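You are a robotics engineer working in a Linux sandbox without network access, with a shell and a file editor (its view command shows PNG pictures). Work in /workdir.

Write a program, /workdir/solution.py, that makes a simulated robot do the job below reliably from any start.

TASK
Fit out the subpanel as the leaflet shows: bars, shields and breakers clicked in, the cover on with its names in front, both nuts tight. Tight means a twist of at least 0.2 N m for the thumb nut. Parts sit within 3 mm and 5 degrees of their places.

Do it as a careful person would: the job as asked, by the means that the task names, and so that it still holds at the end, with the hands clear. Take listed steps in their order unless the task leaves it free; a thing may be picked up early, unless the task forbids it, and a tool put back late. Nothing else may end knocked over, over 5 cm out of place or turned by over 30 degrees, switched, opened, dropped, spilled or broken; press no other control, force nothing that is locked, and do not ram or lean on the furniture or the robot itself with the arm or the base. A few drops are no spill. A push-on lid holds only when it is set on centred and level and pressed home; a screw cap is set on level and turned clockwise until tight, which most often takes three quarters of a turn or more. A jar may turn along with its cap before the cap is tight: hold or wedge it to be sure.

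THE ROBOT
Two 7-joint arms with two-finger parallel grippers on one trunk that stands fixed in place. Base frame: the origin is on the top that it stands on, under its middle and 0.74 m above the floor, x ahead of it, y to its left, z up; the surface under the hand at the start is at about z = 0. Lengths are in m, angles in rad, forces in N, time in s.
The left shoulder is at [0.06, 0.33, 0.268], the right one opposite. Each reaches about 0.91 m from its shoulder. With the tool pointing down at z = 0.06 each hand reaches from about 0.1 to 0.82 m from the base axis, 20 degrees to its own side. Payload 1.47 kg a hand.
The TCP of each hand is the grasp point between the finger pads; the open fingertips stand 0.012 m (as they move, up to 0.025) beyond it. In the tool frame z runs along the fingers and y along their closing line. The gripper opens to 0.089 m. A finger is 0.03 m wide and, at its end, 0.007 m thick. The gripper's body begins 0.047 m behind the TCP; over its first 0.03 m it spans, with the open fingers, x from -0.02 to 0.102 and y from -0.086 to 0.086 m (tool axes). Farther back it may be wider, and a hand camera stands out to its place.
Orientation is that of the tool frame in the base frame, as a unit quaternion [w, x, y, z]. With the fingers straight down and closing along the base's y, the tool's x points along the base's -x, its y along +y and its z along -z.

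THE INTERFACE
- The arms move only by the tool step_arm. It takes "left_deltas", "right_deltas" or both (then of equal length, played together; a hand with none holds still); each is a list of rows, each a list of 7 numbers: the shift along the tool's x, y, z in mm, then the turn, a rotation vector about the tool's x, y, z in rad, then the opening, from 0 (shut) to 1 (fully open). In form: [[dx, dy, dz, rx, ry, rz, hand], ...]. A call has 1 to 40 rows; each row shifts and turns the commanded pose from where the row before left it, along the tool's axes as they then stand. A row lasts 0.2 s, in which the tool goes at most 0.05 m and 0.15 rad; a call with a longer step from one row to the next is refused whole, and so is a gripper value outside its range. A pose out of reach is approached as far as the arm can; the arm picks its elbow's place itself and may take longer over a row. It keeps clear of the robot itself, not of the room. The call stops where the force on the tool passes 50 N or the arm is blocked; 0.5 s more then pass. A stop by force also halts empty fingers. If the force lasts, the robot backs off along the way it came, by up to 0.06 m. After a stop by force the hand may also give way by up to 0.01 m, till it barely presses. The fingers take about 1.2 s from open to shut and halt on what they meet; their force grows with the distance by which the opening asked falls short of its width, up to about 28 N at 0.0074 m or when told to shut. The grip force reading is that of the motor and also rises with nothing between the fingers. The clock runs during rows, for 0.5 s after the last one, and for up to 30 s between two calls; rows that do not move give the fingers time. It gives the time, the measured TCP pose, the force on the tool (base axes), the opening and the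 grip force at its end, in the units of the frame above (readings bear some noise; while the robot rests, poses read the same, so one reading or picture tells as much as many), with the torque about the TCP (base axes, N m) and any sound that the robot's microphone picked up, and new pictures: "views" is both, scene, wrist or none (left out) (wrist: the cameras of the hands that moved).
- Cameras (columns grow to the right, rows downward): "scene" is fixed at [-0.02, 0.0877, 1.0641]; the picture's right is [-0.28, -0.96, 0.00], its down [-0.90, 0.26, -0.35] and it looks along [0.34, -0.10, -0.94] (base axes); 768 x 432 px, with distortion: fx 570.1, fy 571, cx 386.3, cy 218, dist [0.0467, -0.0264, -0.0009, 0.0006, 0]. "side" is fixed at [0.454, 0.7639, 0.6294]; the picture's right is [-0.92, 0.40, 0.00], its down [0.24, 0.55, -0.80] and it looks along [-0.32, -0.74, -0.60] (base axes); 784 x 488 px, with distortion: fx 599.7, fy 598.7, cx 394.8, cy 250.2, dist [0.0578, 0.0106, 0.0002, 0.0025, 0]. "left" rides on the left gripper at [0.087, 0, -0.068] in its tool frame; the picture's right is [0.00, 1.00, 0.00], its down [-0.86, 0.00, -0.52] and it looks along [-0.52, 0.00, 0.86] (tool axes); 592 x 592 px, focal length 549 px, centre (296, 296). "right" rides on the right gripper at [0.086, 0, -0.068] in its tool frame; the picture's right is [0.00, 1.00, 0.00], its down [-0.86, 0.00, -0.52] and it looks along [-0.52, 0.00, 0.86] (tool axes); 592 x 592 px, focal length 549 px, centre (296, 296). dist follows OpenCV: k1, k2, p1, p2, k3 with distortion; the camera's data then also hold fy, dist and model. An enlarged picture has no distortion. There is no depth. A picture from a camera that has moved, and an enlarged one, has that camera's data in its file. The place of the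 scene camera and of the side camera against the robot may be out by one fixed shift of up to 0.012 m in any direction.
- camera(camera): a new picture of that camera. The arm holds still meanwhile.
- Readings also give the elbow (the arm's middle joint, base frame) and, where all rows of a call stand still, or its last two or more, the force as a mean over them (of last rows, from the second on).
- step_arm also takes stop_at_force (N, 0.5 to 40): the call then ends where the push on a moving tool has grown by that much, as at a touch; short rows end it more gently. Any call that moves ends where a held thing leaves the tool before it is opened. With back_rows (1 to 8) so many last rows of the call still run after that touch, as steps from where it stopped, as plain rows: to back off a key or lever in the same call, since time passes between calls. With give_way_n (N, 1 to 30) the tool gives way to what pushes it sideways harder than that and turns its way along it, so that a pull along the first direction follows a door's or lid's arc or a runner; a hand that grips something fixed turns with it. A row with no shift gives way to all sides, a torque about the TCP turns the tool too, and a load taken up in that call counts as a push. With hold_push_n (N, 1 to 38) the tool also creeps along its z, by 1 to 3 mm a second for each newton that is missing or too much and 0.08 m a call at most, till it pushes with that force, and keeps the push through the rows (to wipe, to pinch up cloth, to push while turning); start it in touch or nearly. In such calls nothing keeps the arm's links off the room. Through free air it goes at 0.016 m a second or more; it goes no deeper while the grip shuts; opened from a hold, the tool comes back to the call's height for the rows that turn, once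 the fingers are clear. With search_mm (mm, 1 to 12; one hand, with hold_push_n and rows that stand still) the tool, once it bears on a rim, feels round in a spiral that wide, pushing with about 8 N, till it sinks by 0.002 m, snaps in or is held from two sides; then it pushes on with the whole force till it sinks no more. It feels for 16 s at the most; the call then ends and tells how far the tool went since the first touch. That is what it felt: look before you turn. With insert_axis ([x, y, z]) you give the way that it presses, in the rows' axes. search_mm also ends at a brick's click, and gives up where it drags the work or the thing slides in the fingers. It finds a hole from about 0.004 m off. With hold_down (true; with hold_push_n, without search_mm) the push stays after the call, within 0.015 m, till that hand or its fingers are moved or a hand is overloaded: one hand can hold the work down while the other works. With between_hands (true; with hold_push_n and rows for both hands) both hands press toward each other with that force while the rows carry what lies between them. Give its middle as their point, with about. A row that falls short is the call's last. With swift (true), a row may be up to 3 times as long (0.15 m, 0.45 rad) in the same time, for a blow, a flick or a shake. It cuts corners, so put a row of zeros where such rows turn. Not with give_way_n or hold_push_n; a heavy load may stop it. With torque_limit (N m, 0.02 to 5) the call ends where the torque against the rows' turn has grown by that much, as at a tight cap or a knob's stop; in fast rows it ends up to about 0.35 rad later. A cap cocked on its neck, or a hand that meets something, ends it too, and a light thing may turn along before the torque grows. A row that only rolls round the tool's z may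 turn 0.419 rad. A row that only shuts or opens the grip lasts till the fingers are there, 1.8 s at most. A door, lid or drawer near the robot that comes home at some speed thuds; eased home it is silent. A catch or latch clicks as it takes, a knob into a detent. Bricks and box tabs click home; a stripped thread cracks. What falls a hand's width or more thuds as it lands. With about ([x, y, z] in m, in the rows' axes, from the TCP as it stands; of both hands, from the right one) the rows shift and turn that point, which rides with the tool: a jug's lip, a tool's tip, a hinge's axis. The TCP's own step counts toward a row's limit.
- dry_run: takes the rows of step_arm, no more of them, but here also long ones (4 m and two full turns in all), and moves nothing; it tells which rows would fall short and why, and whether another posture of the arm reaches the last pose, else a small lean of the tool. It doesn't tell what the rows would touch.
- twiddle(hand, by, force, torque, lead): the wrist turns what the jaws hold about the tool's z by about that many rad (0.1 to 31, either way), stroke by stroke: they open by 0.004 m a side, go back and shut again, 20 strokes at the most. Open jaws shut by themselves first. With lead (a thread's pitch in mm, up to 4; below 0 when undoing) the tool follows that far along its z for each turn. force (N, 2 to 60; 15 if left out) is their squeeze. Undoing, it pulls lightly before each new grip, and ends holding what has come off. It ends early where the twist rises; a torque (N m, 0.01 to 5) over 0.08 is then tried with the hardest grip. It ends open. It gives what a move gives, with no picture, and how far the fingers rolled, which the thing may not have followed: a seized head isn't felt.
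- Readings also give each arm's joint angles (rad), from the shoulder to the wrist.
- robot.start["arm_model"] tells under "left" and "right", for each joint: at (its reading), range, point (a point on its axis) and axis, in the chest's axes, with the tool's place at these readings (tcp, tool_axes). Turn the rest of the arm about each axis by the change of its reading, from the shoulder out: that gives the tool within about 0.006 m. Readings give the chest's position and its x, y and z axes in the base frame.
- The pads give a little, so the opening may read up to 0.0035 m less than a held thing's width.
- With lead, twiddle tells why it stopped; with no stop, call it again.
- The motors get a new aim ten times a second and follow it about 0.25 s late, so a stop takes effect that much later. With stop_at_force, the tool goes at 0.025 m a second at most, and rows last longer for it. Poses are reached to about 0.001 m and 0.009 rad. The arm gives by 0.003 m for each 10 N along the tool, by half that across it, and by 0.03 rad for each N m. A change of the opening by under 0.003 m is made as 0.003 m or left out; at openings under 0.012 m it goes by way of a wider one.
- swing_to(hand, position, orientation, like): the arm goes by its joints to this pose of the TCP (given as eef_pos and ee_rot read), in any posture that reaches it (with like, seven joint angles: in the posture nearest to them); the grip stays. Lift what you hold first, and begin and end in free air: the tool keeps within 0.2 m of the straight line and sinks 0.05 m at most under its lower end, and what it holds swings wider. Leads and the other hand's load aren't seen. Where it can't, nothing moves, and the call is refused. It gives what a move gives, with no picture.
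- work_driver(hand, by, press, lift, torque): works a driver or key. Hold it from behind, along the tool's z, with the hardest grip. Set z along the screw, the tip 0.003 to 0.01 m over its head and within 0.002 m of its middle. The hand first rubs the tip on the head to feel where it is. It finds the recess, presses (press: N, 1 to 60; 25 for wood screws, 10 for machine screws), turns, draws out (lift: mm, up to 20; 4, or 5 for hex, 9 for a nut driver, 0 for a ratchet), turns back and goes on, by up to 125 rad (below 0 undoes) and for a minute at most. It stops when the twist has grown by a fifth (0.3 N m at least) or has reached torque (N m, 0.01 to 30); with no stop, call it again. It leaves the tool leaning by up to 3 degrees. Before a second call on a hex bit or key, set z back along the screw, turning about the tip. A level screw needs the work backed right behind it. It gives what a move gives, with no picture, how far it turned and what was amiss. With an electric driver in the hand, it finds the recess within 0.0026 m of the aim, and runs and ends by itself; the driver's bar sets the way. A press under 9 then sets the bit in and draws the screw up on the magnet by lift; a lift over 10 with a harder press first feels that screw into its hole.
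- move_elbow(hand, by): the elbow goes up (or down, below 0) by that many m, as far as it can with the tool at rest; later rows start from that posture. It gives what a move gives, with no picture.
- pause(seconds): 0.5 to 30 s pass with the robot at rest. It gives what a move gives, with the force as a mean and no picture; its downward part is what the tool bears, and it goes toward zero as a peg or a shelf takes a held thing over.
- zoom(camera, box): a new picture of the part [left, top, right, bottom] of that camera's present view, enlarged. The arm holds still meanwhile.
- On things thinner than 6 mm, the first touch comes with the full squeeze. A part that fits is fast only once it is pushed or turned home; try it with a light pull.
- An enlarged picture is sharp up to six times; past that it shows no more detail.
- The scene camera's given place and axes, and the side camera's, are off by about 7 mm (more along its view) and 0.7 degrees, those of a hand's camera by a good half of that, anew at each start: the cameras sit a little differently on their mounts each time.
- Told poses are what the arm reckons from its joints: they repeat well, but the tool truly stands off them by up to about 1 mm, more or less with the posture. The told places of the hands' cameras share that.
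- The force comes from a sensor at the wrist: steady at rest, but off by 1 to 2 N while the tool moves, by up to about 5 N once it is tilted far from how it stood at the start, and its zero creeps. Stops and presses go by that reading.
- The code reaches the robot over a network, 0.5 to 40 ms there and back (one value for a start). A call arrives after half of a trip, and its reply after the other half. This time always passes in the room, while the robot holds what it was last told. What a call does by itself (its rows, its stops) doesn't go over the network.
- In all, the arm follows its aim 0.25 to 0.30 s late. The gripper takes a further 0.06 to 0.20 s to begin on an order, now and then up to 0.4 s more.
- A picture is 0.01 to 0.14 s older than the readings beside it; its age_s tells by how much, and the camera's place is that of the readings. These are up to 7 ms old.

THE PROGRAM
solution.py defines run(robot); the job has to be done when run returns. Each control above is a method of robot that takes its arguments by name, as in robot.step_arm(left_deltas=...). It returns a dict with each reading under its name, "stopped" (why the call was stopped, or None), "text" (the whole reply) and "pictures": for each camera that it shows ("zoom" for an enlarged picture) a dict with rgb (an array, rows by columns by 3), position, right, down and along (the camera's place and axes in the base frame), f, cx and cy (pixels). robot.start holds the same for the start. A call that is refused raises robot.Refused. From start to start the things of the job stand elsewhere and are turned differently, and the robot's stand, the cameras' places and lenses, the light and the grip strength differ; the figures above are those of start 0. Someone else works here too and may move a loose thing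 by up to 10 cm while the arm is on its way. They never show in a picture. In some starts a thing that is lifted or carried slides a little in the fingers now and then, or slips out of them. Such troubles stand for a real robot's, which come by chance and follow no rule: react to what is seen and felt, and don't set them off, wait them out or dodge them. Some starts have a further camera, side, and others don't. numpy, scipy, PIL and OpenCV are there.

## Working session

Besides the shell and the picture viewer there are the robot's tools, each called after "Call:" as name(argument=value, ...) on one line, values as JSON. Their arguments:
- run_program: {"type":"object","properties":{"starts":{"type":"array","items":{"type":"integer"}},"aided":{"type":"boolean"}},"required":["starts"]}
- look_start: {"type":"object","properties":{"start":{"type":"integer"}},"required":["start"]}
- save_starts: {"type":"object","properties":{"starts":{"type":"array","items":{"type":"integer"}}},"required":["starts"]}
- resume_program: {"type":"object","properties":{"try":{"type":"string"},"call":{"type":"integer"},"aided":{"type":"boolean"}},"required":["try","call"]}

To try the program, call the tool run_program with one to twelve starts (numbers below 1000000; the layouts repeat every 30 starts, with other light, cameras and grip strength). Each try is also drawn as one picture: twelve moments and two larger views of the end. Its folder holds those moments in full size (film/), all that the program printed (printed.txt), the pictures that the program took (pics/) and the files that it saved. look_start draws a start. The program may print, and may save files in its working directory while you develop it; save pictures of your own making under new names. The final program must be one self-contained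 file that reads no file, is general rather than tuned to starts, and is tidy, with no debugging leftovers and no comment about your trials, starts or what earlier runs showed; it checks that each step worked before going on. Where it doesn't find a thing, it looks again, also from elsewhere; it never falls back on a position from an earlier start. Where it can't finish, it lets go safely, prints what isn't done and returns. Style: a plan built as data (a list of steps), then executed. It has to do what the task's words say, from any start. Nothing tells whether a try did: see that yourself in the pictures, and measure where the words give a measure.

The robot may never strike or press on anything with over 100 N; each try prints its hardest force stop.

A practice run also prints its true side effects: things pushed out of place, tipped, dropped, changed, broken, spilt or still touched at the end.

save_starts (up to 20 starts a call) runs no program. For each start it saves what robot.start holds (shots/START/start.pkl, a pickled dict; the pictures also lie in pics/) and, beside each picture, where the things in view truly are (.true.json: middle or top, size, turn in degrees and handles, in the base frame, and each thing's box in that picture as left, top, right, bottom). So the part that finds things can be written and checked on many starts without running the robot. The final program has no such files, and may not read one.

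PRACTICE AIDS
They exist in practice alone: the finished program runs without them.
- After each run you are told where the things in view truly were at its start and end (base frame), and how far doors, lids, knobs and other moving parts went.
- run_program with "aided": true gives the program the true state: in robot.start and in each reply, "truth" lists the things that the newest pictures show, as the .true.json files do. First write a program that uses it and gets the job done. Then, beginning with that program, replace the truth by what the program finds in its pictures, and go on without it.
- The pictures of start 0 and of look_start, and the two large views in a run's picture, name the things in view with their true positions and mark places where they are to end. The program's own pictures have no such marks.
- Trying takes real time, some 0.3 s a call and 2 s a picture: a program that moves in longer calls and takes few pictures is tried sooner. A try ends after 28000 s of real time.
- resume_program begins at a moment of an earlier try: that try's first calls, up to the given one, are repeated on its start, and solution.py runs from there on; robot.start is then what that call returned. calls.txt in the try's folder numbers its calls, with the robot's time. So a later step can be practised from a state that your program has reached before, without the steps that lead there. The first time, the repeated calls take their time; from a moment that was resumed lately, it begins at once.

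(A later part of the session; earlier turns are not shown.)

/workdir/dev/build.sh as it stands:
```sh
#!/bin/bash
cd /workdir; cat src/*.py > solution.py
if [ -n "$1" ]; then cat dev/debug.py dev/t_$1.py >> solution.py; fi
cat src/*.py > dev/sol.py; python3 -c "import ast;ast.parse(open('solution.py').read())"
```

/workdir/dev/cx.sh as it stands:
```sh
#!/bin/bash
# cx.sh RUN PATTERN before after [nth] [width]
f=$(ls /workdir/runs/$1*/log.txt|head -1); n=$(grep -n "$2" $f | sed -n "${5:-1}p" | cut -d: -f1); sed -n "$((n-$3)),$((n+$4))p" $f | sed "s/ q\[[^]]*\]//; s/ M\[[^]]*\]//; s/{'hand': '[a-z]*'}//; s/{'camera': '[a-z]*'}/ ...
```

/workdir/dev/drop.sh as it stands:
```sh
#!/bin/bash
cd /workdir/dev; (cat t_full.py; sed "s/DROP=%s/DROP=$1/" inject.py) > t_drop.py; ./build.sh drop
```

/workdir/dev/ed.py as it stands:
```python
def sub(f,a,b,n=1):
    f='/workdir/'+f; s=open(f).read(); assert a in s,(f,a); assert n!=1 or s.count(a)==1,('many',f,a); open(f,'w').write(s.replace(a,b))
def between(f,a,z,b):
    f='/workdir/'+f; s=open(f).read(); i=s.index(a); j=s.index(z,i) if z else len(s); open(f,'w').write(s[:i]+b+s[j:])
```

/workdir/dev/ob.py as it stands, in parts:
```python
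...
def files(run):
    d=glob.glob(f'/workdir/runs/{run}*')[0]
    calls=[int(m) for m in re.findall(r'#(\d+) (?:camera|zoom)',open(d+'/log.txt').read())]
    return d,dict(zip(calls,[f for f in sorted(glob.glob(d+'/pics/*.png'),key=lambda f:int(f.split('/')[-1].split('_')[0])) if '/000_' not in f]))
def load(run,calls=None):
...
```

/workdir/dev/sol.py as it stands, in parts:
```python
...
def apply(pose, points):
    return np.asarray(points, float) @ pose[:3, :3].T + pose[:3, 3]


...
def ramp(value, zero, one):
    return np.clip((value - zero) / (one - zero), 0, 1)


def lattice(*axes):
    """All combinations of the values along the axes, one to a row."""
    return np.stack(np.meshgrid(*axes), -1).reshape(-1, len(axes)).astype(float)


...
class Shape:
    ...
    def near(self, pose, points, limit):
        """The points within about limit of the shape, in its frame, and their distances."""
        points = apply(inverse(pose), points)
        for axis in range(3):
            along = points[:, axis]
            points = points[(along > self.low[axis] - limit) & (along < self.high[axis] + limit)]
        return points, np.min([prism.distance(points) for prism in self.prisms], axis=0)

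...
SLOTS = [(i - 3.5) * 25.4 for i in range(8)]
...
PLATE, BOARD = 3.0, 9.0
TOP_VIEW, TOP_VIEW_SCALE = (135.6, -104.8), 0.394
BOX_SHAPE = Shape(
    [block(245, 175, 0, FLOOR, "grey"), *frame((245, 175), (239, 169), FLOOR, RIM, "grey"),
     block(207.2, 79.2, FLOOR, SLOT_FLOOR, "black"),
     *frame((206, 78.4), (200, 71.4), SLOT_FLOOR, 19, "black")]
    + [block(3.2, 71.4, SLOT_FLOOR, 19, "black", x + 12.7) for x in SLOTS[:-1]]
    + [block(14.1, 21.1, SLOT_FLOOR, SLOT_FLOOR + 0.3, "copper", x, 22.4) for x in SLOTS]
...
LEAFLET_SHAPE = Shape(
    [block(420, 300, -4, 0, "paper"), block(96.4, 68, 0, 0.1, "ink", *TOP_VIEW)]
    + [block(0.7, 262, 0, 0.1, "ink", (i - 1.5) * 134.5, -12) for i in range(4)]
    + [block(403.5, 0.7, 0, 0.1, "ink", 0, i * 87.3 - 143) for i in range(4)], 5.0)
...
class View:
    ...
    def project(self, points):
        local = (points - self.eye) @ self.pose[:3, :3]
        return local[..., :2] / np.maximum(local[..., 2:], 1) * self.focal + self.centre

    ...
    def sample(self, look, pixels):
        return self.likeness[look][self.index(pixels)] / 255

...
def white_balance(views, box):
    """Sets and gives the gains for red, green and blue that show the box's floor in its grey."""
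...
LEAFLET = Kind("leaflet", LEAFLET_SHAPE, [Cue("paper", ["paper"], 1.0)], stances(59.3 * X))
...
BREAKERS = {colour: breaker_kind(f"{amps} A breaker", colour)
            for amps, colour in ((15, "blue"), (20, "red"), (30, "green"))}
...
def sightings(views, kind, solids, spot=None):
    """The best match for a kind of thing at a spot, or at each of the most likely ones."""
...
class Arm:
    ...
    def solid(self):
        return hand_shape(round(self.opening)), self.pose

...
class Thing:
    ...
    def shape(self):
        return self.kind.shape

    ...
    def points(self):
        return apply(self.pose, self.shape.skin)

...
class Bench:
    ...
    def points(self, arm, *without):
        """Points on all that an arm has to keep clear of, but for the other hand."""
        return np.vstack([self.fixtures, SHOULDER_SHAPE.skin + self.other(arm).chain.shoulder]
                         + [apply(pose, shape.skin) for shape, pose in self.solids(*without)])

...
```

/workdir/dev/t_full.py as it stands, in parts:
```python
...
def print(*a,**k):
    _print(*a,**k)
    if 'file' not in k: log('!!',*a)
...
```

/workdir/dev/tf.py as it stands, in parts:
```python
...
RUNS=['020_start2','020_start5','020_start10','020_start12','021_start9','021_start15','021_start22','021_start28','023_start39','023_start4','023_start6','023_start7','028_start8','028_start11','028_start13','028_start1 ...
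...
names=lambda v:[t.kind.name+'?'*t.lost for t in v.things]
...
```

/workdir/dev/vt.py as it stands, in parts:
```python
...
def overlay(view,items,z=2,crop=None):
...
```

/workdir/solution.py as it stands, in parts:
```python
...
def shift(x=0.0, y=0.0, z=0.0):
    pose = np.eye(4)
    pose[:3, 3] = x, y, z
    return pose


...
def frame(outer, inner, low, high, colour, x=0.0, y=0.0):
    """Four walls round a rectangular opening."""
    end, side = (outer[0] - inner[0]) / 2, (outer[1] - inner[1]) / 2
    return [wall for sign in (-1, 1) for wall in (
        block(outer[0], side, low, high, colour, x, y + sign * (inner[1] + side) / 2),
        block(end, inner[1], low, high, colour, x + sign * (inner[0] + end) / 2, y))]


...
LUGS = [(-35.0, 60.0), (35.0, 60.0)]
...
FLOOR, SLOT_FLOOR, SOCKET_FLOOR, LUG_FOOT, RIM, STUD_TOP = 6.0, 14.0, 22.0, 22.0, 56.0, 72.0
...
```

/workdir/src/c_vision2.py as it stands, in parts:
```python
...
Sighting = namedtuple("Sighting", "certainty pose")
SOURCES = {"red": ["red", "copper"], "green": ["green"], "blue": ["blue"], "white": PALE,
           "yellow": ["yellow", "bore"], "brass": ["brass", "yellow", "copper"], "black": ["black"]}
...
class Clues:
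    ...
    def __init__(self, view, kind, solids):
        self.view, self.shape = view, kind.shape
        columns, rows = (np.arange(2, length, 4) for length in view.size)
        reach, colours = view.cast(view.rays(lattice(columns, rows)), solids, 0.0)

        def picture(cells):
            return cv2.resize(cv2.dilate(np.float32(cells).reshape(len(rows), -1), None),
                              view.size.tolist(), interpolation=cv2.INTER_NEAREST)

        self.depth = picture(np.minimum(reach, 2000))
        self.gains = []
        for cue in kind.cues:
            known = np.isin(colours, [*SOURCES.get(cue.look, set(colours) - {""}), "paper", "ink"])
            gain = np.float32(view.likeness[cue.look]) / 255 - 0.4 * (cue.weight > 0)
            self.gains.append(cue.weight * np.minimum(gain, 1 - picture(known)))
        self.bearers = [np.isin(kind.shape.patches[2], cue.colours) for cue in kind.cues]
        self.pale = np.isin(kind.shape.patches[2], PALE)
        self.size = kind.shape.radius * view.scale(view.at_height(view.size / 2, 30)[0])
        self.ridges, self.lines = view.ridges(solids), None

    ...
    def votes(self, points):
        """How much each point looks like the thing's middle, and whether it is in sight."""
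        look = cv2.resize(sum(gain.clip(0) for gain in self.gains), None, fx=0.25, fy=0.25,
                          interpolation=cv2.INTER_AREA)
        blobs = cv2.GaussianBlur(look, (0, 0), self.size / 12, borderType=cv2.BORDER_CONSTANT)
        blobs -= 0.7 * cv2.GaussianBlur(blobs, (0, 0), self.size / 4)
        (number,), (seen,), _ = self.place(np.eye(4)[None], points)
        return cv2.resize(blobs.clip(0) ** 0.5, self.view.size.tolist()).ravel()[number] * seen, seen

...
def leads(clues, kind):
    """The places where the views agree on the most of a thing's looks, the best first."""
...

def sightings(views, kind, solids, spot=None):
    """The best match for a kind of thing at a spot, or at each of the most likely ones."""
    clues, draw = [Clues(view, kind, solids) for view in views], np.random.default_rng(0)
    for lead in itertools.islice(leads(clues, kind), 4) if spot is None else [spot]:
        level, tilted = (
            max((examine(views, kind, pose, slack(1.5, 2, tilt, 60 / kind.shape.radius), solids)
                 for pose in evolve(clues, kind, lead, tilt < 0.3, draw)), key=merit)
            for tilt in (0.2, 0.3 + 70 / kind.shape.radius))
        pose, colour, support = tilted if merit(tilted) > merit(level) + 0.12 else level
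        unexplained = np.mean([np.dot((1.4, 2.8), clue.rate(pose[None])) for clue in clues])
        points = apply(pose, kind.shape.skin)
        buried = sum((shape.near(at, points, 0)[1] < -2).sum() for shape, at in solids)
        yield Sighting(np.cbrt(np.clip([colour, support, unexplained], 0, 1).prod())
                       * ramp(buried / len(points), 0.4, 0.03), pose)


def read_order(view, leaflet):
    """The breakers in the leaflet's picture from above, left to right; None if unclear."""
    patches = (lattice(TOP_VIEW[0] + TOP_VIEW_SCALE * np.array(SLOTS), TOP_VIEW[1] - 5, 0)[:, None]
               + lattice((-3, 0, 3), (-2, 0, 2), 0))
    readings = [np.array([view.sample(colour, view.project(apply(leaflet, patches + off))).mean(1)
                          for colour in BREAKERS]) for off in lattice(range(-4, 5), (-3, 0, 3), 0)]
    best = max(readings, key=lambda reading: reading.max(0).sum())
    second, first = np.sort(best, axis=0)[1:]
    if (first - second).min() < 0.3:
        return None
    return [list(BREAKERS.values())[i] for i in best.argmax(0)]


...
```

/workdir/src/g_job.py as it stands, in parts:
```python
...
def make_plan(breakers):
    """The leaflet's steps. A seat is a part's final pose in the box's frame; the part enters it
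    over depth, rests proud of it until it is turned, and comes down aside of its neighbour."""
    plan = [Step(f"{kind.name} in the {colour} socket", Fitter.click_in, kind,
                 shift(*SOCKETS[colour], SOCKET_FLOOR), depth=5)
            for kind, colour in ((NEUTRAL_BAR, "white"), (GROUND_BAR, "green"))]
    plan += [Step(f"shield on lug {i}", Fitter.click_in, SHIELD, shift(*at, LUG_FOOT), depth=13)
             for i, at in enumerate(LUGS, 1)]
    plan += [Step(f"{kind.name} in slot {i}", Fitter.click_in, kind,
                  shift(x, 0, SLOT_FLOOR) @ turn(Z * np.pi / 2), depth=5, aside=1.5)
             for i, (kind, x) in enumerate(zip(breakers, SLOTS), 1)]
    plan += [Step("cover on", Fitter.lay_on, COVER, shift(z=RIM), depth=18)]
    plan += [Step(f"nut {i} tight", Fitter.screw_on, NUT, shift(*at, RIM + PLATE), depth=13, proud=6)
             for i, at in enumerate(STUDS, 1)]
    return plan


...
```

```bash
cd /workdir/dev; cat > q.py <<'E'
from tf import *
ims=[]
for run in RUNS:
    d,F=files(run); V=load(run,sorted(F)[:4])
    for lv in [v for v in V.values() if 'leaflet?' in names(v) or names(v)==['box']]:
        white_balance([lv],lv.things[0].pose)
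        q=next(sightings([lv],LEAFLET,[(BOX_SHAPE,lv.things[0].pose)]))
        patches = (lattice(TOP_VIEW[0] + TOP_VIEW_SCALE * np.array(SLOTS), TOP_VIEW[1] - 5, 0)[:, None]+ lattice((-3, 0, 3), (-2, 0, 2), 0))
        offs=lattice(range(-4, 5), (-3, 0, 3), 0)
        R = [np.array([lv.sample(colour, lv.project(apply(q.pose, patches + off))).mean(1) for colour in BREAKERS]) for off in offs]
        i=np.argmax([r.max(0).sum() for r in R]); s2,s1=np.sort(R[i],0)[1:]
        print(run,lv.call,round(q.certainty,2),offs[i],''.join('BRG'[k] for k in R[i].argmax(0)),(s1-s2).min().round(2),lv.project(apply(q.pose,(*TOP_VIEW,0))).round())
        if run=='020_start5': ims.append(overlay(lv,[(LEAFLET_SHAPE,q.pose)],z=1))
cv2.imwrite('/tmp/m.png',np.hstack(ims))
E
python3 q.py
```

```text
020_start2 10 0.71 [-1.  3.  0.] GRBBRGRB 0.96 [171. 230.]
020_start5 10 0.7 [-4.  3.  0.] GRBBRGBB 0.0 [195. 239.]
020_start10 9 0.66 [-4.  3.  0.] GRBBRGRB 0.14 [257. 223.]
020_start12 10 0.77 [-2.  0.  0.] GRBBRGRB 1.0 [213. 248.]
021_start9 10 0.73 [-1.  3.  0.] GRBBRGRB 0.9 [197. 261.]
021_start15 10 0.81 [-1.  0.  0.] GRBBRGRB 0.86 [169. 258.]
021_start22 10 0.79 [-3.  0.  0.] GRBBRGRB 0.96 [228. 262.]
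021_start28 9 0.77 [-3.  0.  0.] GRBBRGRB 0.81 [183. 252.]
023_start39 10 0.82 [-2.  0.  0.] GRBBRGRB 1.0 [199. 259.]
023_start4 10 0.75 [-2.  3.  0.] GRBBRGRB 0.89 [190. 241.]
023_start6 10 0.75 [-1.  0.  0.] GRBBRGRB 0.99 [179. 245.]
023_start7 10 0.78 [-3.  0.  0.] GRBBRGRB 0.84 [137. 261.]
028_start8 13 0.81 [-1.  0.  0.] GRBBRGRB 1.0 [162. 228.]
028_start11 13 0.83 [-1.  0.  0.] GRBBRGRB 1.0 [158. 237.]
028_start13 13 0.79 [-1.  0.  0.] GRBBRGRB 1.0 [160. 244.]
028_start14 13 0.81 [-1.  0.  0.] GRBBRGRB 1.0 [148. 252.]
```

View /tmp/m.png

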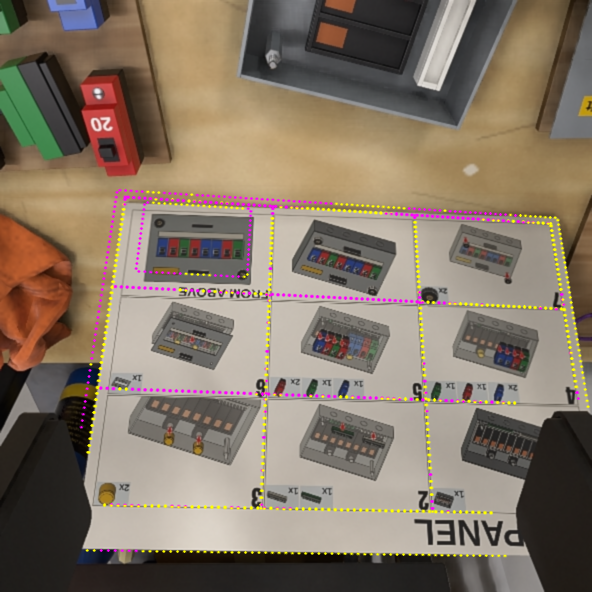

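```bash
cd /workdir/dev; python3 - <<'E'
from ed import *
sub('src/c_vision2.py','''                          for colour in BREAKERS]) for off in lattice(range(-4, 5), (-3, 0, 3), 0)]''','''                          for colour in BREAKERS])
                for off in lattice(range(-10, 9), range(-9, 10, 3), 0)]''')
sub('src/c_vision2.py','''        look = cv2.resize(sum(gain.clip(0) for gain in self.gains), None, fx=0.25, fy=0.25,
                          interpolation=cv2.INTER_AREA)
''','''        look = sum(gain.clip(0) for gain in self.gains) * np.where(self.depth < FAR, 0.5, 1)
        look = cv2.resize(look, None, fx=0.25, fy=0.25, interpolation=cv2.INTER_AREA)
''')
sub('src/c_vision2.py','np.minimum(reach, 2000)','np.minimum(reach, FAR)')
sub('src/c_vision2.py','''SOURCES = {''','''FAR = 2000.0
SOURCES = {''')
sub('src/c_vision2.py','''itertools.islice(leads(clues, kind), 4)''','''itertools.islice(leads(clues, kind), 5)''')
sub('src/c_vision2.py','''        points = apply(pose, kind.shape.skin)
        buried = sum((shape.near(at, points, 0)[1] < -2).sum() for shape, at in solids)
        yield Sighting(np.cbrt(np.clip([colour, support, unexplained], 0, 1).prod())
                       * ramp(buried / len(points), 0.4, 0.03), pose)
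''','''        yield Sighting(np.cbrt(np.clip([colour, support, unexplained], 0, 1).prod())
                       * plausibility(apply(pose, kind.shape.skin), solids), pose)
''')
sub('src/c_vision2.py','''def sightings(''','''def plausibility(points, solids):
    """1 for a thing that rests on something; less for one that floats or is sunk in a solid."""
    gaps = np.concatenate([points[:, 2].clip(BOARD) - BOARD]
                          + [shape.near(pose, points, 30)[1] for shape, pose in solids])
    return ramp((gaps < -2).sum() / len(points), 0.4, 0.03) * (1 - 0.2 * ramp(gaps.min(), 10, 25))


def sightings(''')
E
./build.sh full; python3 q.py;  grep -n "== 20 A breaker in slot 5" ../runs/028_start14/log.txt; ./cx.sh 028_start14 "does not go into" 16 30
```

```text
020_start2 10 0.71 [-1.  3.  0.] GRBBRGRB 0.96 [171. 230.]
020_start5 10 0.7 [-4.  3.  0.] GRBBRGBB 0.0 [195. 239.]
020_start10 9 0.66 [-4.  3.  0.] GRBBRGRB 0.14 [257. 223.]
020_start12 10 0.77 [-2.  0.  0.] GRBBRGRB 1.0 [213. 248.]
021_start9 10 0.73 [-1.  3.  0.] GRBBRGRB 0.9 [197. 261.]
021_start15 10 0.81 [-1.  0.  0.] GRBBRGRB 0.86 [169. 258.]
021_start22 10 0.79 [-3.  0.  0.] GRBBRGRB 0.96 [228. 262.]
021_start28 9 0.77 [-3.  0.  0.] GRBBRGRB 0.81 [183. 252.]
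023_start39 10 0.82 [-2.  0.  0.] GRBBRGRB 1.0 [199. 259.]
023_start4 10 0.75 [-2.  3.  0.] GRBBRGRB 0.89 [190. 241.]
023_start6 10 0.75 [-1.  0.  0.] GRBBRGRB 0.99 [179. 245.]
023_start7 10 0.78 [-3.  0.  0.] GRBBRGRB 0.84 [137. 261.]
028_start8 13 0.81 [-1.  0.  0.] GRBBRGRB 1.0 [162. 228.]
028_start11 13 0.83 [-1.  0.  0.] GRBBRGRB 1.0 [158. 237.]
028_start13 13 0.79 [-1.  0.  0.] GRBBRGRB 1.0 [160. 244.]
028_start14 13 0.81 [-1.  0.  0.] GRBBRGRB 1.0 [148. 252.]
540:== 20 A breaker in slot 5 cpu 137
 #333 swing l p[309.2 48.8 149.9] F[0.0, 0.1, -0.9] o46.1/27.1 
 #334 pause r p[ 170. -700.5 229.8] F[0.3, -0.1, -0.1] o83.5/0.0 {'seconds': 0.5} 
 #335 camera 
 fit 20 A breaker [-0.96 0.69 0.38] [0.23 0.31 0.13] 0.82/0.73 ERR [ 0.3 0.7 -0. ] tilt 0/0
 fit 20 A breaker [-0.97 0.71 0.38] [0.26 0.36 0.16] 0.82/0.73 ERR [ 0.3 0.7 -0. ] tilt 0/0
 fit 20 A breaker [-0.96 0.72 0.36] [0.24 0.34 0.15] 0.82/0.74 ERR [ 0.3 0.8 -0.1] tilt 0/0
 fit 20 A breaker [-0.92 0.55 0.42] [ 0.05 -0.01 -0.12] 0.66/0.65 ERR [0.1 0.7 0. ] tilt 0/0
 fit 20 A breaker [-0.92 0.53 0.41] [-0.01 0. -0.15] 0.66/0.63 ERR [ 0.1 0.7 -0. ] tilt 0/0
 fit 20 A breaker [ 0.75 3.84 -5.63] [-2.35 1.25 0.85] 0.56/0.60 ERR [ 2.4 5.2 -6.1] tilt 0/3
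 fit box [ 0.19 -0.14 0.17] [ 0.01 0.02 -0.01] 0.82/0.84 ERR [ 0.2 -0. 1.3] tilt 0/0
 fit box [ 0.19 -0.14 0.17] [ 0.01 0.02 -0. ] 0.82/0.84 ERR [ 0.2 -0. 1.3] tilt 0/0
 fit box [ 0.19 -0.14 0.17] [ 0.01 0.03 -0.01] 0.82/0.84 ERR [ 0.2 -0. 1.3] tilt 0/0
 #336 step_ l p[309.1 47.5 143.7] F[-0.4, -0.1, -0.9] o46.1/27.1 
 #337 step_ l p[309.6 48.2 87.6] F[-0.3, 0.1, -0.9] o46.1/27.8 {'stop_at_force': 8} 
 #338 step_ l p[309.9 48.9 86.9] F[-0.3, 0.2, -1.1] o46.1/27.5 {'stop_at_force': 5} {'stopped': 'stopped in row 6 (left hand): touch'}
 #339 step_ l p[307.7 47.2 84.2] F[-0.4, 0.5, 1.2] o46.1/26.7 {'hold_push_n': 10, 'search_mm': 4} {'stopped': 'stopped in row 10 (left hand): it sank and bears again, or is held from two sides', 'the 
!! 20 A breaker in slot 5: the 20 A breaker does not go into its seat
 #340 step_ l p[307.6 47.7 170.8] F[0.1, 0.4, -0.7] o46.1/27.5 
 #341 swing l p[366.6 411.2 197.3] F[-0.2, -0.4, 0.4] o9.2/1.3 {'stopped': 'stopped (left hand): the held thing left the tool', 'heard': 'thud', 'stopped (left hand)': 'the held thing left the tool'}
!! 20 A breaker in slot 5: the 20 A breaker is not in the fingers
 #342 step_ l p[366.7 409.1 197.2] F[-0.2, 0.1, 0.1] o16.4/0.1 
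 #343 step_ l p[366.7 409.1 197.1] F[-0.2, 0.2, 0.1] o88.7/0.1 
 #344 swing l p[366.7 377.3 327.8] F[-0.3, 0.5, 0.2] o88.7/0.1 
 #345 pause r p[ 170. -700.6 229.6] F[0.1, 0.1, 0.3] o83.5/0.0 {'seconds': 0.5} 
 #346 camera 
 #347 swing l p[374.6 432.3 328.3] F[-0.6, 0.1, -0.1] o88.7/0.1 
 #348 pause r p[ 170. -700.6 229.6] F[0.4, 0.3, 0.1] o83.5/0.0 {'seconds': 0.5} 
 #349 camera 
 fit cover [ 0.14 -0.47 -0.06] [-0.05 -0.01 -0.03] 0.88/0.96 ERR [ 0.6 -0.5 -0.3] tilt 0/0
 seen 20 A breaker [346, 349] 0.77 0.59/0.75 [250 415 37] ERR [ 1.1 -0.4 0.1] tilt 163/162
 #350 swing l p[247.7 394.7 204.4] F[-0.2, 0.5, 0.5] o88.7/0.1 
 #351 pause r p[ 170. -700.6 229.6] F[0.2, 0.1, -0.1] o83.5/0.0 {'seconds': 0.5} 
 #352 camera 
 #353 swing l p[268.1 422.5 204.6] F[-0.5, 0.4, 0.0] o88.7/0.0 
 #354 pause r p[ 170.1 -700.6 229.6] F[0.3, -0.1, 0.5] o83.5/0.0 {'seconds': 0.5} 
 #355 camera 
 #356 swing l p[234.2 425.6 204.8] F[-0.1, 0.1, 0.4] o88.7/0.1 
 #357 pause r p[ 170. -700.6 229.6] F[0.2, 0.3, -0.3] o83.5/0.0 {'seconds': 0.5} 
 #358 camera 
 seen 20 A breaker [352, 355, 358] 0.67 0.51/0.65 [250 415 37] ERR [ 0.6 0. -0.1] tilt 163/163
 found 20 A breaker [249.6 415. 36.9] ERR [ 0.6 0. -0.1] tilt 163/163
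 #359 swing l p[169.5 700. 230. ] F[0.0, 0.3, 0.1] o88.7/0.1 
 take right 20 A breaker [ 411. -269. 37.] w 46 dir [ 0. 0. -1.] cpu 148
 #360 step_ r p[ 170.1 -700.6 229.6] F[0.4, 0.0, 0.0] o52.4/0.0 
 #361 swing r p[ 411.5 -275.2 142.5] F[0.6, -0.1, 0.4] o52.4/0.0 
 #362 pause r p[ 411.4 -276. 142.6] F[0.5, -0.2, 0.1] o52.4/0.1 {'seconds': 0.5} 
 #363 camera 
...
```

Call:
run_program(starts=[13,17,18,19,20,21], aided=true)

```text
start 13: the program ran to its end; ended at 1077 s after 486 calls; force stops 0; side effects: none; picture: runs/029_start13/film.png
truly, at the start (base frame, m): subpanel box middle [0.328, 0.04, 0.036], turned 173.0 degrees; panel cover middle [0.365, 0.313, 0.037], turned -90.0 degrees; neutral bar middle [0.22, 0.257, 0.02], turned -90.0 degrees; ground bar middle [0.22, 0.367, 0.02], turned -90.0 degrees; lug shield middle [0.225, -0.208, 0.019], turned -88.0 degrees; lug shield middle [0.247, -0.286, 0.019], turned -165.0 degrees; thirty amp breaker middle [0.422, -0.261, 0.039], turned -88.0 degrees; twenty amp breaker middle [0.311, -0.327, 0.039], turned -88.0 degrees; fifteen amp breaker middle [0.426, -0.385, 0.039], turned -88.0 degrees; fifteen amp breaker middle [0.307, -0.203, 0.039], turned -88.0 degrees; twenty amp breaker middle [0.42, -0.199, 0.039], turned -88.0 degrees; thirty amp breaker middle [0.309, -0.265, 0.039], turned -88.0 degrees; twenty amp breaker middle [0.424, -0.323, 0.039], turned -88.0 degrees; fifteen amp breaker middle [0.313, -0.389, 0.039], turned -88.0 degrees; thumb nut middle [0.229, -0.328, 0.017], turned -88.0 degrees; thumb nut middle [0.231, -0.388, 0.017], turned -88.0 degrees
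truly, at the end (base frame, m): subpanel box middle [0.327, 0.039, 0.036], turned 173.0 degrees; panel cover middle [0.329, 0.04, 0.068], turned 173.0 degrees; neutral bar middle [0.4, 0.092, 0.033], turned -7.0 degrees; ground bar middle [0.299, 0.104, 0.033], turned 173.0 degrees; lug shield middle [0.355, -0.024, 0.032], turned -24.0 degrees; lug shield middle [0.286, -0.016, 0.032], turned 93.0 degrees; thirty amp breaker middle [0.289, 0.044, 0.044], turned 174.0 degrees; twenty amp breaker middle [0.264, 0.047, 0.044], turned 173.0 degrees; fifteen amp breaker middle [0.34, 0.038, 0.044], turned 174.0 degrees; fifteen amp breaker middle [0.365, 0.035, 0.044], turned 173.0 degrees; twenty amp breaker middle [0.39, 0.032, 0.044], turned 174.0 degrees; thirty amp breaker middle [0.416, 0.029, 0.044], turned 173.0 degrees; twenty amp breaker middle [0.315, 0.041, 0.044], turned 173.0 degrees; fifteen amp breaker middle [0.239, 0.05, 0.044], turned 173.0 degrees; thumb nut middle [0.422, -0.036, 0.067], turned -49.0 degrees; thumb nut middle [0.232, 0.115, 0.067], turned -5.0 degrees
shield on lug 2: the lug shield does not go into its seat
shield on lug 2: the lug shield does not go into its seat
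shield on lug 2: the lug shield does not go into its seat
The subpanel is fitted out.

start 17: the program ran to its end; ended at 1184 s after 522 calls; force stops 0; side effects: none; picture: runs/029_start17/film.png
truly, at the start (base frame, m): subpanel box middle [0.269, -0.062, 0.036], turned 177.0 degrees; panel cover middle [0.35, 0.306, 0.037], turned -79.0 degrees; neutral bar middle [0.204, 0.207, 0.015], turned 157.0 degrees; ground bar middle [0.197, 0.333, 0.02], turned -79.0 degrees; lug shield middle [0.218, -0.269, 0.019], turned 88.0 degrees; lug shield middle [0.231, -0.313, 0.019], turned -91.0 degrees; thirty amp breaker middle [0.426, -0.317, 0.039], turned -91.0 degrees; twenty amp breaker middle [0.311, -0.376, 0.039], turned -91.0 degrees; fifteen amp breaker middle [0.423, -0.441, 0.039], turned -91.0 degrees; fifteen amp breaker middle [0.306, -0.253, 0.021], turned 119.0 degrees; twenty amp breaker middle [0.427, -0.255, 0.039], turned -91.0 degrees; thirty amp breaker middle [0.313, -0.314, 0.039], turned -91.0 degrees; twenty amp breaker middle [0.424, -0.379, 0.039], turned -91.0 degrees; fifteen amp breaker middle [0.31, -0.438, 0.039], turned -91.0 degrees; thumb nut middle [0.229, -0.373, 0.017], turned -91.0 degrees; thumb nut middle [0.228, -0.433, 0.017], turned -91.0 degrees
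truly, at the end (base frame, m): subpanel box middle [0.269, -0.062, 0.036], turned 177.0 degrees; panel cover middle [0.269, -0.062, 0.068], turned 177.0 degrees; neutral bar middle [0.337, -0.004, 0.033], turned -3.0 degrees; ground bar middle [0.235, 0.001, 0.033], turned 177.0 degrees; lug shield middle [0.231, -0.12, 0.032], turned 163.0 degrees; lug shield middle [0.301, -0.123, 0.032], turned -34.0 degrees; thirty amp breaker middle [0.358, -0.066, 0.044], turned 177.0 degrees; twenty amp breaker middle [0.256, -0.061, 0.044], turned 178.0 degrees; fifteen amp breaker middle [0.281, -0.062, 0.044], turned 178.0 degrees; fifteen amp breaker middle [0.18, -0.058, 0.044], turned 177.0 degrees; twenty amp breaker middle [0.332, -0.065, 0.044], turned 177.0 degrees; thirty amp breaker middle [0.231, -0.06, 0.044], turned 177.0 degrees; twenty amp breaker middle [0.205, -0.059, 0.044], turned 178.0 degrees; fifteen amp breaker middle [0.307, -0.064, 0.044], turned 177.0 degrees; thumb nut middle [0.169, 0.007, 0.067], turned -32.0 degrees; thumb nut middle [0.369, -0.131, 0.067], turned -91.0 degrees
20 A breaker in slot 2: the 20 A breaker is not in the fingers
30 A breaker in slot 6: the 30 A breaker is not in the fingers
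nut 1 tight: the thumb nut is not in the fingers
The subpanel is fitted out.

start 18: the program ran to its end; ended at 1018 s after 457 calls; force stops 0; side effects: none; picture: runs/029_start18/film.png
truly, at the start (base frame, m): subpanel box middle [0.27, -0.022, 0.036], turned 176.0 degrees; panel cover middle [0.362, 0.267, 0.037], turned -96.0 degrees; neutral bar middle [0.196, 0.215, 0.015], turned 26.0 degrees; ground bar middle [0.224, 0.337, 0.02], turned -96.0 degrees; lug shield middle [0.215, -0.213, 0.019], turned -90.0 degrees; lug shield middle [0.202, -0.279, 0.019], turned 53.0 degrees; thirty amp breaker middle [0.41, -0.274, 0.039], turned -90.0 degrees; twenty amp breaker middle [0.296, -0.335, 0.039], turned -90.0 degrees; fifteen amp breaker middle [0.409, -0.398, 0.039], turned -90.0 degrees; fifteen amp breaker middle [0.297, -0.211, 0.039], turned -90.0 degrees; twenty amp breaker middle [0.41, -0.212, 0.039], turned -90.0 degrees; thirty amp breaker middle [0.297, -0.273, 0.039], turned -90.0 degrees; twenty amp breaker middle [0.409, -0.336, 0.039], turned -90.0 degrees; fifteen amp breaker middle [0.296, -0.397, 0.039], turned -90.0 degrees; thumb nut middle [0.214, -0.333, 0.017], turned -90.0 degrees; thumb nut middle [0.214, -0.393, 0.017], turned -90.0 degrees
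truly, at the end (base frame, m): subpanel box middle [0.27, -0.022, 0.036], turned 176.0 degrees; panel cover middle [0.27, -0.022, 0.068], turned 176.0 degrees; neutral bar middle [0.339, 0.035, 0.033], turned -4.0 degrees; ground bar middle [0.237, 0.041, 0.033], turned 177.0 degrees; lug shield middle [0.231, -0.08, 0.032], turned 67.0 degrees; thirty amp breaker middle [0.358, -0.028, 0.044], turned 176.0 degrees; twenty amp breaker middle [0.206, -0.018, 0.044], turned 176.0 degrees; fifteen amp breaker middle [0.181, -0.017, 0.044], turned 176.0 degrees; fifteen amp breaker middle [0.308, -0.025, 0.044], turned 176.0 degrees; twenty amp breaker middle [0.333, -0.026, 0.044], turned 176.0 degrees; thirty amp breaker middle [0.232, -0.02, 0.044], turned 176.0 degrees; twenty amp breaker middle [0.257, -0.021, 0.044], turned 177.0 degrees; fifteen amp breaker middle [0.282, -0.023, 0.044], turned 177.0 degrees; thumb nut middle [0.368, -0.092, 0.067], turned -45.0 degrees; thumb nut middle [0.171, 0.048, 0.067], turned -47.0 degrees
nut 2 tight: the thumb nut is not in the fingers
The subpanel is fitted out.

start 19: the program ran to its end; ended at 1011 s after 462 calls; force stops 0; side effects: none; picture: runs/029_start19/film.png
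truly, at the start (base frame, m): subpanel box middle [0.343, -0.012, 0.036], turned 8.0 degrees; panel cover middle [0.352, 0.259, 0.037], turned -91.0 degrees; neutral bar middle [0.189, 0.218, 0.015], turned 81.0 degrees; ground bar middle [0.208, 0.317, 0.02], turned -91.0 degrees; lug shield middle [0.229, -0.185, 0.019], turned -95.0 degrees; lug shield middle [0.236, -0.255, 0.019], turned 3.0 degrees; thirty amp breaker middle [0.418, -0.26, 0.039], turned -95.0 degrees; twenty amp breaker middle [0.301, -0.312, 0.039], turned -95.0 degrees; fifteen amp breaker middle [0.408, -0.383, 0.039], turned -95.0 degrees; fifteen amp breaker middle [0.311, -0.189, 0.039], turned -95.0 degrees; twenty amp breaker middle [0.423, -0.198, 0.039], turned -95.0 degrees; thirty amp breaker middle [0.306, -0.25, 0.039], turned -95.0 degrees; twenty amp breaker middle [0.413, -0.321, 0.039], turned -95.0 degrees; fifteen amp breaker middle [0.315, -0.378, 0.021], turned -176.0 degrees; thumb nut middle [0.231, -0.297, 0.017], turned -174.0 degrees; thumb nut middle [0.214, -0.364, 0.017], turned -95.0 degrees
truly, at the end (base frame, m): subpanel box middle [0.342, -0.012, 0.036], turned 8.0 degrees; panel cover middle [0.342, -0.013, 0.068], turned 8.0 degrees; neutral bar middle [0.286, -0.082, 0.033], turned -172.0 degrees; ground bar middle [0.387, -0.067, 0.033], turned -172.0 degrees; lug shield middle [0.299, 0.042, 0.032], turned -109.0 degrees; lug shield middle [0.368, 0.052, 0.032], turned 93.0 degrees; thirty amp breaker middle [0.38, -0.007, 0.044], turned 8.0 degrees; twenty amp breaker middle [0.405, -0.003, 0.044], turned 8.0 degrees; fifteen amp breaker middle [0.33, -0.014, 0.044], turned 8.0 degrees; fifteen amp breaker middle [0.305, -0.018, 0.044], turned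 8.0 degrees; twenty amp breaker middle [0.279, -0.021, 0.044], turned 8.0 degrees; thirty amp breaker middle [0.254, -0.025, 0.044], turned 8.0 degrees; twenty amp breaker middle [0.355, -0.01, 0.044], turned 8.0 degrees; fifteen amp breaker middle [0.43, 0.001, 0.044], turned 8.0 degrees; thumb nut middle [0.453, -0.061, 0.067], turned -127.0 degrees; thumb nut middle [0.231, 0.037, 0.067], turned -14.0 degrees
The subpanel is fitted out.

start 20: the program ran to its end; ended at 968 s after 435 calls; force stops 0; side effects: none; picture: runs/029_start20/film.png
truly, at the start (base frame, m): subpanel box middle [0.343, 0.049, 0.036], turned 99.0 degrees; panel cover middle [0.351, 0.352, 0.037], turned -93.0 degrees; neutral bar middle [0.193, 0.298, 0.015], turned 178.0 degrees; ground bar middle [0.209, 0.413, 0.02], turned -93.0 degrees; lug shield middle [0.231, -0.15, 0.019], turned -93.0 degrees; lug shield middle [0.227, -0.21, 0.019], turned -93.0 degrees; thirty amp breaker middle [0.422, -0.221, 0.039], turned -93.0 degrees; twenty amp breaker middle [0.305, -0.276, 0.039], turned -93.0 degrees; fifteen amp breaker middle [0.414, -0.344, 0.039], turned -93.0 degrees; fifteen amp breaker middle [0.313, -0.152, 0.039], turned -93.0 degrees; twenty amp breaker middle [0.425, -0.159, 0.039], turned -93.0 degrees; thirty amp breaker middle [0.309, -0.214, 0.039], turned -93.0 degrees; twenty amp breaker middle [0.418, -0.282, 0.039], turned -93.0 degrees; fifteen amp breaker middle [0.311, -0.352, 0.021], turned -100.0 degrees; thumb nut middle [0.21, -0.268, 0.017], turned -93.0 degrees; thumb nut middle [0.22, -0.33, 0.017], turned -93.0 degrees
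truly, at the end (base frame, m): subpanel box middle [0.343, 0.049, 0.036], turned 99.0 degrees; panel cover middle [0.343, 0.047, 0.068], turned 99.0 degrees; neutral bar middle [0.414, -0.007, 0.033], turned 99.0 degrees; ground bar middle [0.397, 0.094, 0.033], turned 99.0 degrees; lug shield middle [0.289, 0.004, 0.032], turned -24.0 degrees; lug shield middle [0.278, 0.073, 0.032], turned -98.0 degrees; thirty amp breaker middle [0.357, -0.039, 0.044], turned 99.0 degrees; twenty amp breaker middle [0.341, 0.061, 0.044], turned 99.0 degrees; fifteen amp breaker middle [0.349, 0.011, 0.044], turned 99.0 degrees; fifteen amp breaker middle [0.345, 0.036, 0.044], turned 99.0 degrees; twenty amp breaker middle [0.333, 0.111, 0.044], turned 99.0 degrees; thirty amp breaker middle [0.337, 0.086, 0.044], turned 99.0 degrees; twenty amp breaker middle [0.353, -0.014, 0.044], turned 99.0 degrees; fifteen amp breaker middle [0.328, 0.136, 0.044], turned 99.0 degrees; thumb nut middle [0.296, -0.063, 0.067], turned -49.0 degrees; thumb nut middle [0.389, 0.161, 0.067], turned 21.0 degrees
The subpanel is fitted out.

start 21: the program ran to its end; ended at 1055 s after 471 calls; force stops 0; side effects: none; picture: runs/029_start21/film.png
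truly, at the start (base frame, m): subpanel box middle [0.33, 0.139, 0.036], turned -178.0 degrees; panel cover middle [0.342, 0.388, 0.037], turned -85.0 degrees; neutral bar middle [0.203, 0.32, 0.02], turned -85.0 degrees; ground bar middle [0.193, 0.429, 0.02], turned -85.0 degrees; lug shield middle [0.207, -0.106, 0.019], turned -87.0 degrees; lug shield middle [0.21, -0.166, 0.019], turned -87.0 degrees; thirty amp breaker middle [0.404, -0.155, 0.039], turned -87.0 degrees; twenty amp breaker middle [0.295, -0.223, 0.039], turned -87.0 degrees; fifteen amp breaker middle [0.402, -0.294, 0.021], turned -122.0 degrees; fifteen amp breaker middle [0.289, -0.099, 0.039], turned -87.0 degrees; twenty amp breaker middle [0.401, -0.093, 0.039], turned -87.0 degrees; thirty amp breaker middle [0.292, -0.161, 0.039], turned -87.0 degrees; twenty amp breaker middle [0.408, -0.217, 0.039], turned -87.0 degrees; fifteen amp breaker middle [0.298, -0.285, 0.039], turned -87.0 degrees; thumb nut middle [0.213, -0.226, 0.017], turned -87.0 degrees; thumb nut middle [0.216, -0.286, 0.017], turned -87.0 degrees
truly, at the end (base frame, m): subpanel box middle [0.33, 0.139, 0.036], turned -178.0 degrees; panel cover middle [0.331, 0.138, 0.068], turned -178.0 degrees; neutral bar middle [0.394, 0.202, 0.033], turned -178.0 degrees; ground bar middle [0.292, 0.199, 0.033], turned -178.0 degrees; lug shield middle [0.367, 0.08, 0.032], turned -46.0 degrees; lug shield middle [0.297, 0.078, 0.032], turned -106.0 degrees; thirty amp breaker middle [0.292, 0.138, 0.044], turned -178.0 degrees; twenty amp breaker middle [0.317, 0.139, 0.044], turned -178.0 degrees; fifteen amp breaker middle [0.241, 0.136, 0.044], turned -178.0 degrees; fifteen amp breaker middle [0.343, 0.14, 0.044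], turned -178.0 degrees; twenty amp breaker middle [0.393, 0.141, 0.044], turned -178.0 degrees; thirty amp breaker middle [0.419, 0.142, 0.044], turned -178.0 degrees; twenty amp breaker middle [0.266, 0.137, 0.044], turned -178.0 degrees; fifteen amp breaker middle [0.368, 0.141, 0.044], turned -178.0 degrees; thumb nut middle [0.435, 0.079, 0.067], turned -45.0 degrees; thumb nut middle [0.225, 0.2, 0.067], turned -105.0 degrees
15 A breaker in slot 3: the 15 A breaker is not in the fingers
The subpanel is fitted out.
```

```bash
cd /workdir/dev; for i in 1 2 3; do ./cx.sh 029_start13 "does not go into" 15 0 $i 330 | grep -v "tilt 0/1[0-9][0-9]" | uniq -w 12; done; ./cx.sh 029_start13 "== 30 A breaker in slot 1" 22 0 1 200 | grep -v "tilt 0/1[0-9][0-9]"| uniq -w 12; ./cx.sh 029_start13 "== shield on lug 2" 22 0 1 200 | grep -v "tilt 0/1[0-9][0-9]"| uniq -w 12; grep "^survey" ../runs/029_start13/log.txt
```

```text
 #150 pause r p[288.3 -11.6 124.8] F[-0.3, 0.2, -0.6] o22.1/28.1 {'seconds': 0.5} 
 #151 camera 
 fit lug shield [ 0.31 -1.31 -0.64] [ 0.04 0.01 -0. ] 0.84/0.88 ERR [ 1.8 -0.8 -1.1] tilt 0/0
 fit box [0.16 0.32 0.19] [ 0.06 0.13 -0.11] 0.52/0.86 ERR [ 1.3 -0.3 0.6] tilt 0/0
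 #152 step_ r p[286.8 -11.2 120.2] F[-0.4, 0.4, -0.3] o22.1/27.6 
 #153 step_ r p[288.6 -10.2 71.9] F[-0.3, -0.1, -0.5] o22.1/27.0 {'stop_at_force': 8} 
 #154 step_ r p[288. -10.6 66.6] F[-0.2, -0.2, -0.6] o22.1/27.6 {'stop_at_force': 5} {'stopped': 'stopped in row 12 (right hand): touch'}
 #155 step_ r p[287.9 -10.2 60.9] F[0.1, 0.5, 0.3] o22.1/28.0 {'hold_push_n': 10, 'search_mm': 4} {'stopped': 'stopped in row 10 (right hand): it sank and bears again, or is held from two sides', 'the right tool went since the first touch': '[-0.0002, -0.0005, -0.0054]'}
!! shield on lug 2: the lug shield does not go into its seat
...
 #168 pause r p[289.8 -10.3 125.7] F[-0.1, 0.3, -0.7] o21.6/28.2 {'seconds': 0.5} 
 #169 camera 
 fit lug shield [-0.2 -1.88 0.21] [-5.99 2.31 0.04] 0.88/0.88 ERR [ 0.6 -1.5 -1.1] tilt 7/6
 fit box [ 0.1 0.15 -0.17] [ 0.1 -0.01 -0.05] 0.51/0.85 ERR [ 1.4 -0.2 0.5] tilt 0/0
 #170 step_ r p[287.6 -13.4 120.8] F[-0.2, 0.1, -0.6] o21.6/27.9 
 #171 step_ r p[288.7 -13.4 71.5] F[-0.1, 0.1, -0.5] o21.6/27.3 {'stop_at_force': 8} 
 #172 step_ r p[289.2 -12.3 68. ] F[-0.5, -0.1, -0.4] o21.6/27.8 {'stop_at_force': 5} {'stopped': 'stopped in row 10 (right hand): touch'}
 #173 step_ r p[289.1 -12.8 60.7] F[0.4, 0.8, -0.2] o21.6/28.2 {'hold_push_n': 10, 'search_mm': 4} {'stopped': 'stopped in row 10 (right hand): it sank and bears again, or is held from two sides', 'the right tool went since the first touch': '[-0.0004, -0.001, -0.0066]'}
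!! shield on lug 2: the lug shield does not go into its seat
...
 #185 pause r p[287.5 -12.8 125.7] F[0.1, 0.4, -0.6] o21.6/28.1 {'seconds': 0.5} 
 #186 camera 
 fit lug shield [ 0.74 -1.76 0.68] [-6.71 -1.23 0.07] 0.68/0.96 ERR [ 1.9 -1. -1.2] tilt 7/7
 fit box [ 0. -0.19 0.08] [-0.03 0.03 0.05] 0.55/0.82 ERR [ 1.4 -0.4 0.6] tilt 0/0
 #187 step_ r p[287.2 -15.3 120.5] F[-0.3, 0.1, -0.7] o21.6/27.8 
 #188 step_ r p[287.8 -15.5 72.2] F[0.1, -0.1, -0.5] o21.6/27.4 {'stop_at_force': 8} 
 #189 step_ r p[287.4 -14.7 67.9] F[0.0, -0.1, -0.6] o21.6/27.8 {'stop_at_force': 5} {'stopped': 'stopped in row 11 (right hand): touch'}
 #190 step_ r p[287.9 -14.9 61.3] F[-0.2, -0.1, -0.2] o21.6/28.1 {'hold_push_n': 10, 'search_mm': 4} {'stopped': 'stopped in row 9 (right hand): it sank and bears again, or is held from two sides', 'the right tool went since the first touch': '[0.0003, -0.0007, -0.0059]'}
!! shield on lug 2: the lug shield does not go into its seat
...
 fit lug shield [0.67 1.25 0.49] [ 7.77 -0.44 0.08] 0.97/0.89 ERR [ 1.5 1. -1. ] tilt 8/8
 fit box [-0.06 0.25 0.17] [ 0.06 -0.05 0.13] 0.83/0.72 ERR [ 1.3 -0.1 0.7] tilt 0/0
 #204 step_ r p[287.3 -13.1 121. ] F[-0.3, 0.4, -0.6] o21.6/28.4 
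 #205 step_ r p[287.8 -14. 69.5] F[-0.1, 0.1, -0.5] o21.6/27.7 {'stop_at_force': 8} 
 #206 step_ r p[288.1 -13.2 55.8] F[-0.5, -0.7, 2.2] o21.6/28.3 {'stop_at_force': 5} 
 #207 step_ r p[288.1 -13.2 55.6] F[-2.4, -2.0, 14.6] o21.6/27.9 {'hold_push_n': 11.873587227779488} 
 #208 step_ r p[288.1 -13.2 55.8] F[-0.7, -0.6, 2.5] o21.6/28.8 {'hold_push_n': 1.552699868248087} 
 #209 step_ r p[287.9 -13.2 54.7] F[0.0, -0.1, -0.6] o29.7/0.0 
 #210 step_ r p[288.5 -2.8 123.9] F[-0.1, 0.2, -0.6] o29.7/0.1 
 #211 step_ r p[288.6 -2.9 123.8] F[-0.2, 0.2, -0.5] o0.0/22.7 
 #212 swing r p[288. -15.9 136.5] F[-0.4, 0.3, -0.5] o0.0/22.5 
 #213 step_ r p[287.6 -15.3 72.3] F[-0.2, 0.1, -0.7] o0.0/22.9 {'stop_at_force': 6} 
 #214 step_ r p[287.6 -15.4 67.9] F[0.0, 0.0, 0.1] o0.0/22.3 {'stop_at_force': 3} {'stopped': 'stopped in row 8 (right hand): touch'}
 #215 step_ r p[287.6 -15.3 67.6] F[-0.9, -0.7, 12.7] o0.0/22.0 {'hold_push_n': 11.999018229574741} 
 #216 step_ r p[287.3 -15.8 66.7] F[-0.7, -1.2, 21.8] o0.0/22.2 {'hold_push_n': 20.306030850049563} {'heard': 'snap'}
 #217 step_ r p[287.3 -15.9 66.8] F[0.0, 0.1, 2.3] o0.0/22.3 {'hold_push_n': 1.569102383867466} 
 #218 step_ r p[286.8 -15.9 136.5] F[0.1, 0.3, -0.5] o0.0/22.8 
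== 30 A breaker in slot 1 cpu 76
...
 fit lug shield [ 0.57 -0.58 -0.4 ] [ 0. -0.02 -0. ] 0.88/0.85 ERR [ 1.1 -1.8 -1.5] tilt 0/0
 fit box [ 1.66 -0.38 0.41] [ 0.02 0.07 -0.04] 0.52/0.83 ERR [ 1.1 -0.6 0.5] tilt 0/0
 #125 step_ r p[355.7 -18.6 118.9] F[-0.1, 0.2, -0.4] o21.6/28.1 
 #126 step_ r p[356.3 -19.4 68.9] F[-0.2, 0.1, -0.5] o21.6/27.5 {'stop_at_force': 8} 
 #127 step_ r p[356.2 -20.4 54.6] F[-0.2, 0.3, 0.1] o21.6/28.3 {'stop_at_force': 5} {'stopped': 'stopped in row 24 (right hand): touch'}
 #128 step_ r p[356.6 -20.1 54.3] F[-1.2, -0.3, 12.8] o21.6/28.2 {'hold_push_n': 11.907290873399873} 
 #129 step_ r p[356.1 -20.2 54.5] F[0.2, 0.1, 2.0] o21.6/27.9 {'hold_push_n': 1.5571072680599833} 
 #130 step_ r p[356.3 -20.4 53.3] F[-0.3, 0.0, -0.7] o29.7/0.1 
 #131 step_ r p[353.5 -6.1 122.1] F[-0.2, 0.2, -0.6] o29.7/0.1 
 #132 step_ r p[353.6 -6.1 122.1] F[0.0, 0.1, -0.7] o0.0/22.7 
 #133 swing r p[356.9 -24.1 137.2] F[-0.3, 0.2, -0.4] o0.0/22.3 
 #134 step_ r p[356.6 -24.2 70.6] F[-0.2, 0.4, -0.3] o0.0/22.5 {'stop_at_force': 6} 
 #135 step_ r p[356.9 -24.3 68. ] F[0.0, 0.0, 0.0] o0.0/23.3 {'stop_at_force': 3} {'stopped': 'stopped in row 6 (right hand): touch'}
 #136 step_ r p[357.2 -24.1 67.6] F[-1.3, -1.8, 14.0] o0.0/22.0 {'hold_push_n': 12.039379244348329} 
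 #137 step_ r p[356.8 -24.6 66.6] F[-1.1, -1.4, 22.4] o0.0/22.2 {'hold_push_n': 20.37433410582025} {'heard': 'snap'}
 #138 step_ r p[356.7 -24.5 66.8] F[1.3, 0.7, 2.2] o0.0/22.2 {'hold_push_n': 1.5743803627224737} 
 #139 step_ r p[356.2 -24.9 135.6] F[-0.5, 0.1, -0.7] o0.0/23.1 
== shield on lug 2 cpu 68
...
survey 55s ['30', '20', '15', '15', '20', '30', '20', '15'] ['[ 0.2  0.1 -6.6] r[ 0.6  0.4 -0.3]', '[-0.4 -3.9 -0.6] r[ 0.1 -0.5  0.2]']
```

```bash
cd /workdir/dev; python3 - <<'E'
from ed import *
s=open('/workdir/src/g_job.py').read()
if 'proud=4' not in s:
    sub('src/g_job.py','''SHIELD, shift(*at, LUG_FOOT), depth=13)
             for i, at in enumerate(LUGS, 1)]''','''SHIELD, shift(*at, LUG_FOOT),
                  depth=13, proud=4)
             for i, at in enumerate(LUGS, 1)]''')
    sub('src/g_job.py','''    """The leaflet's steps. A seat is a part's final pose in the box's frame; the part enters it
    over depth, rests proud of it until it is turned, and comes down aside of its neighbour."""''','''    """The leaflet's steps.

    A seat is a part's final pose in the box's frame. The part enters it over depth, may rest
    proud of it until it is pressed or turned, and comes down aside of its neighbour.
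    """''')
E
./drop.sh 0.8; grep -n "^DROP" ../solution.py
```

```text
2091:DROP=0.8
```

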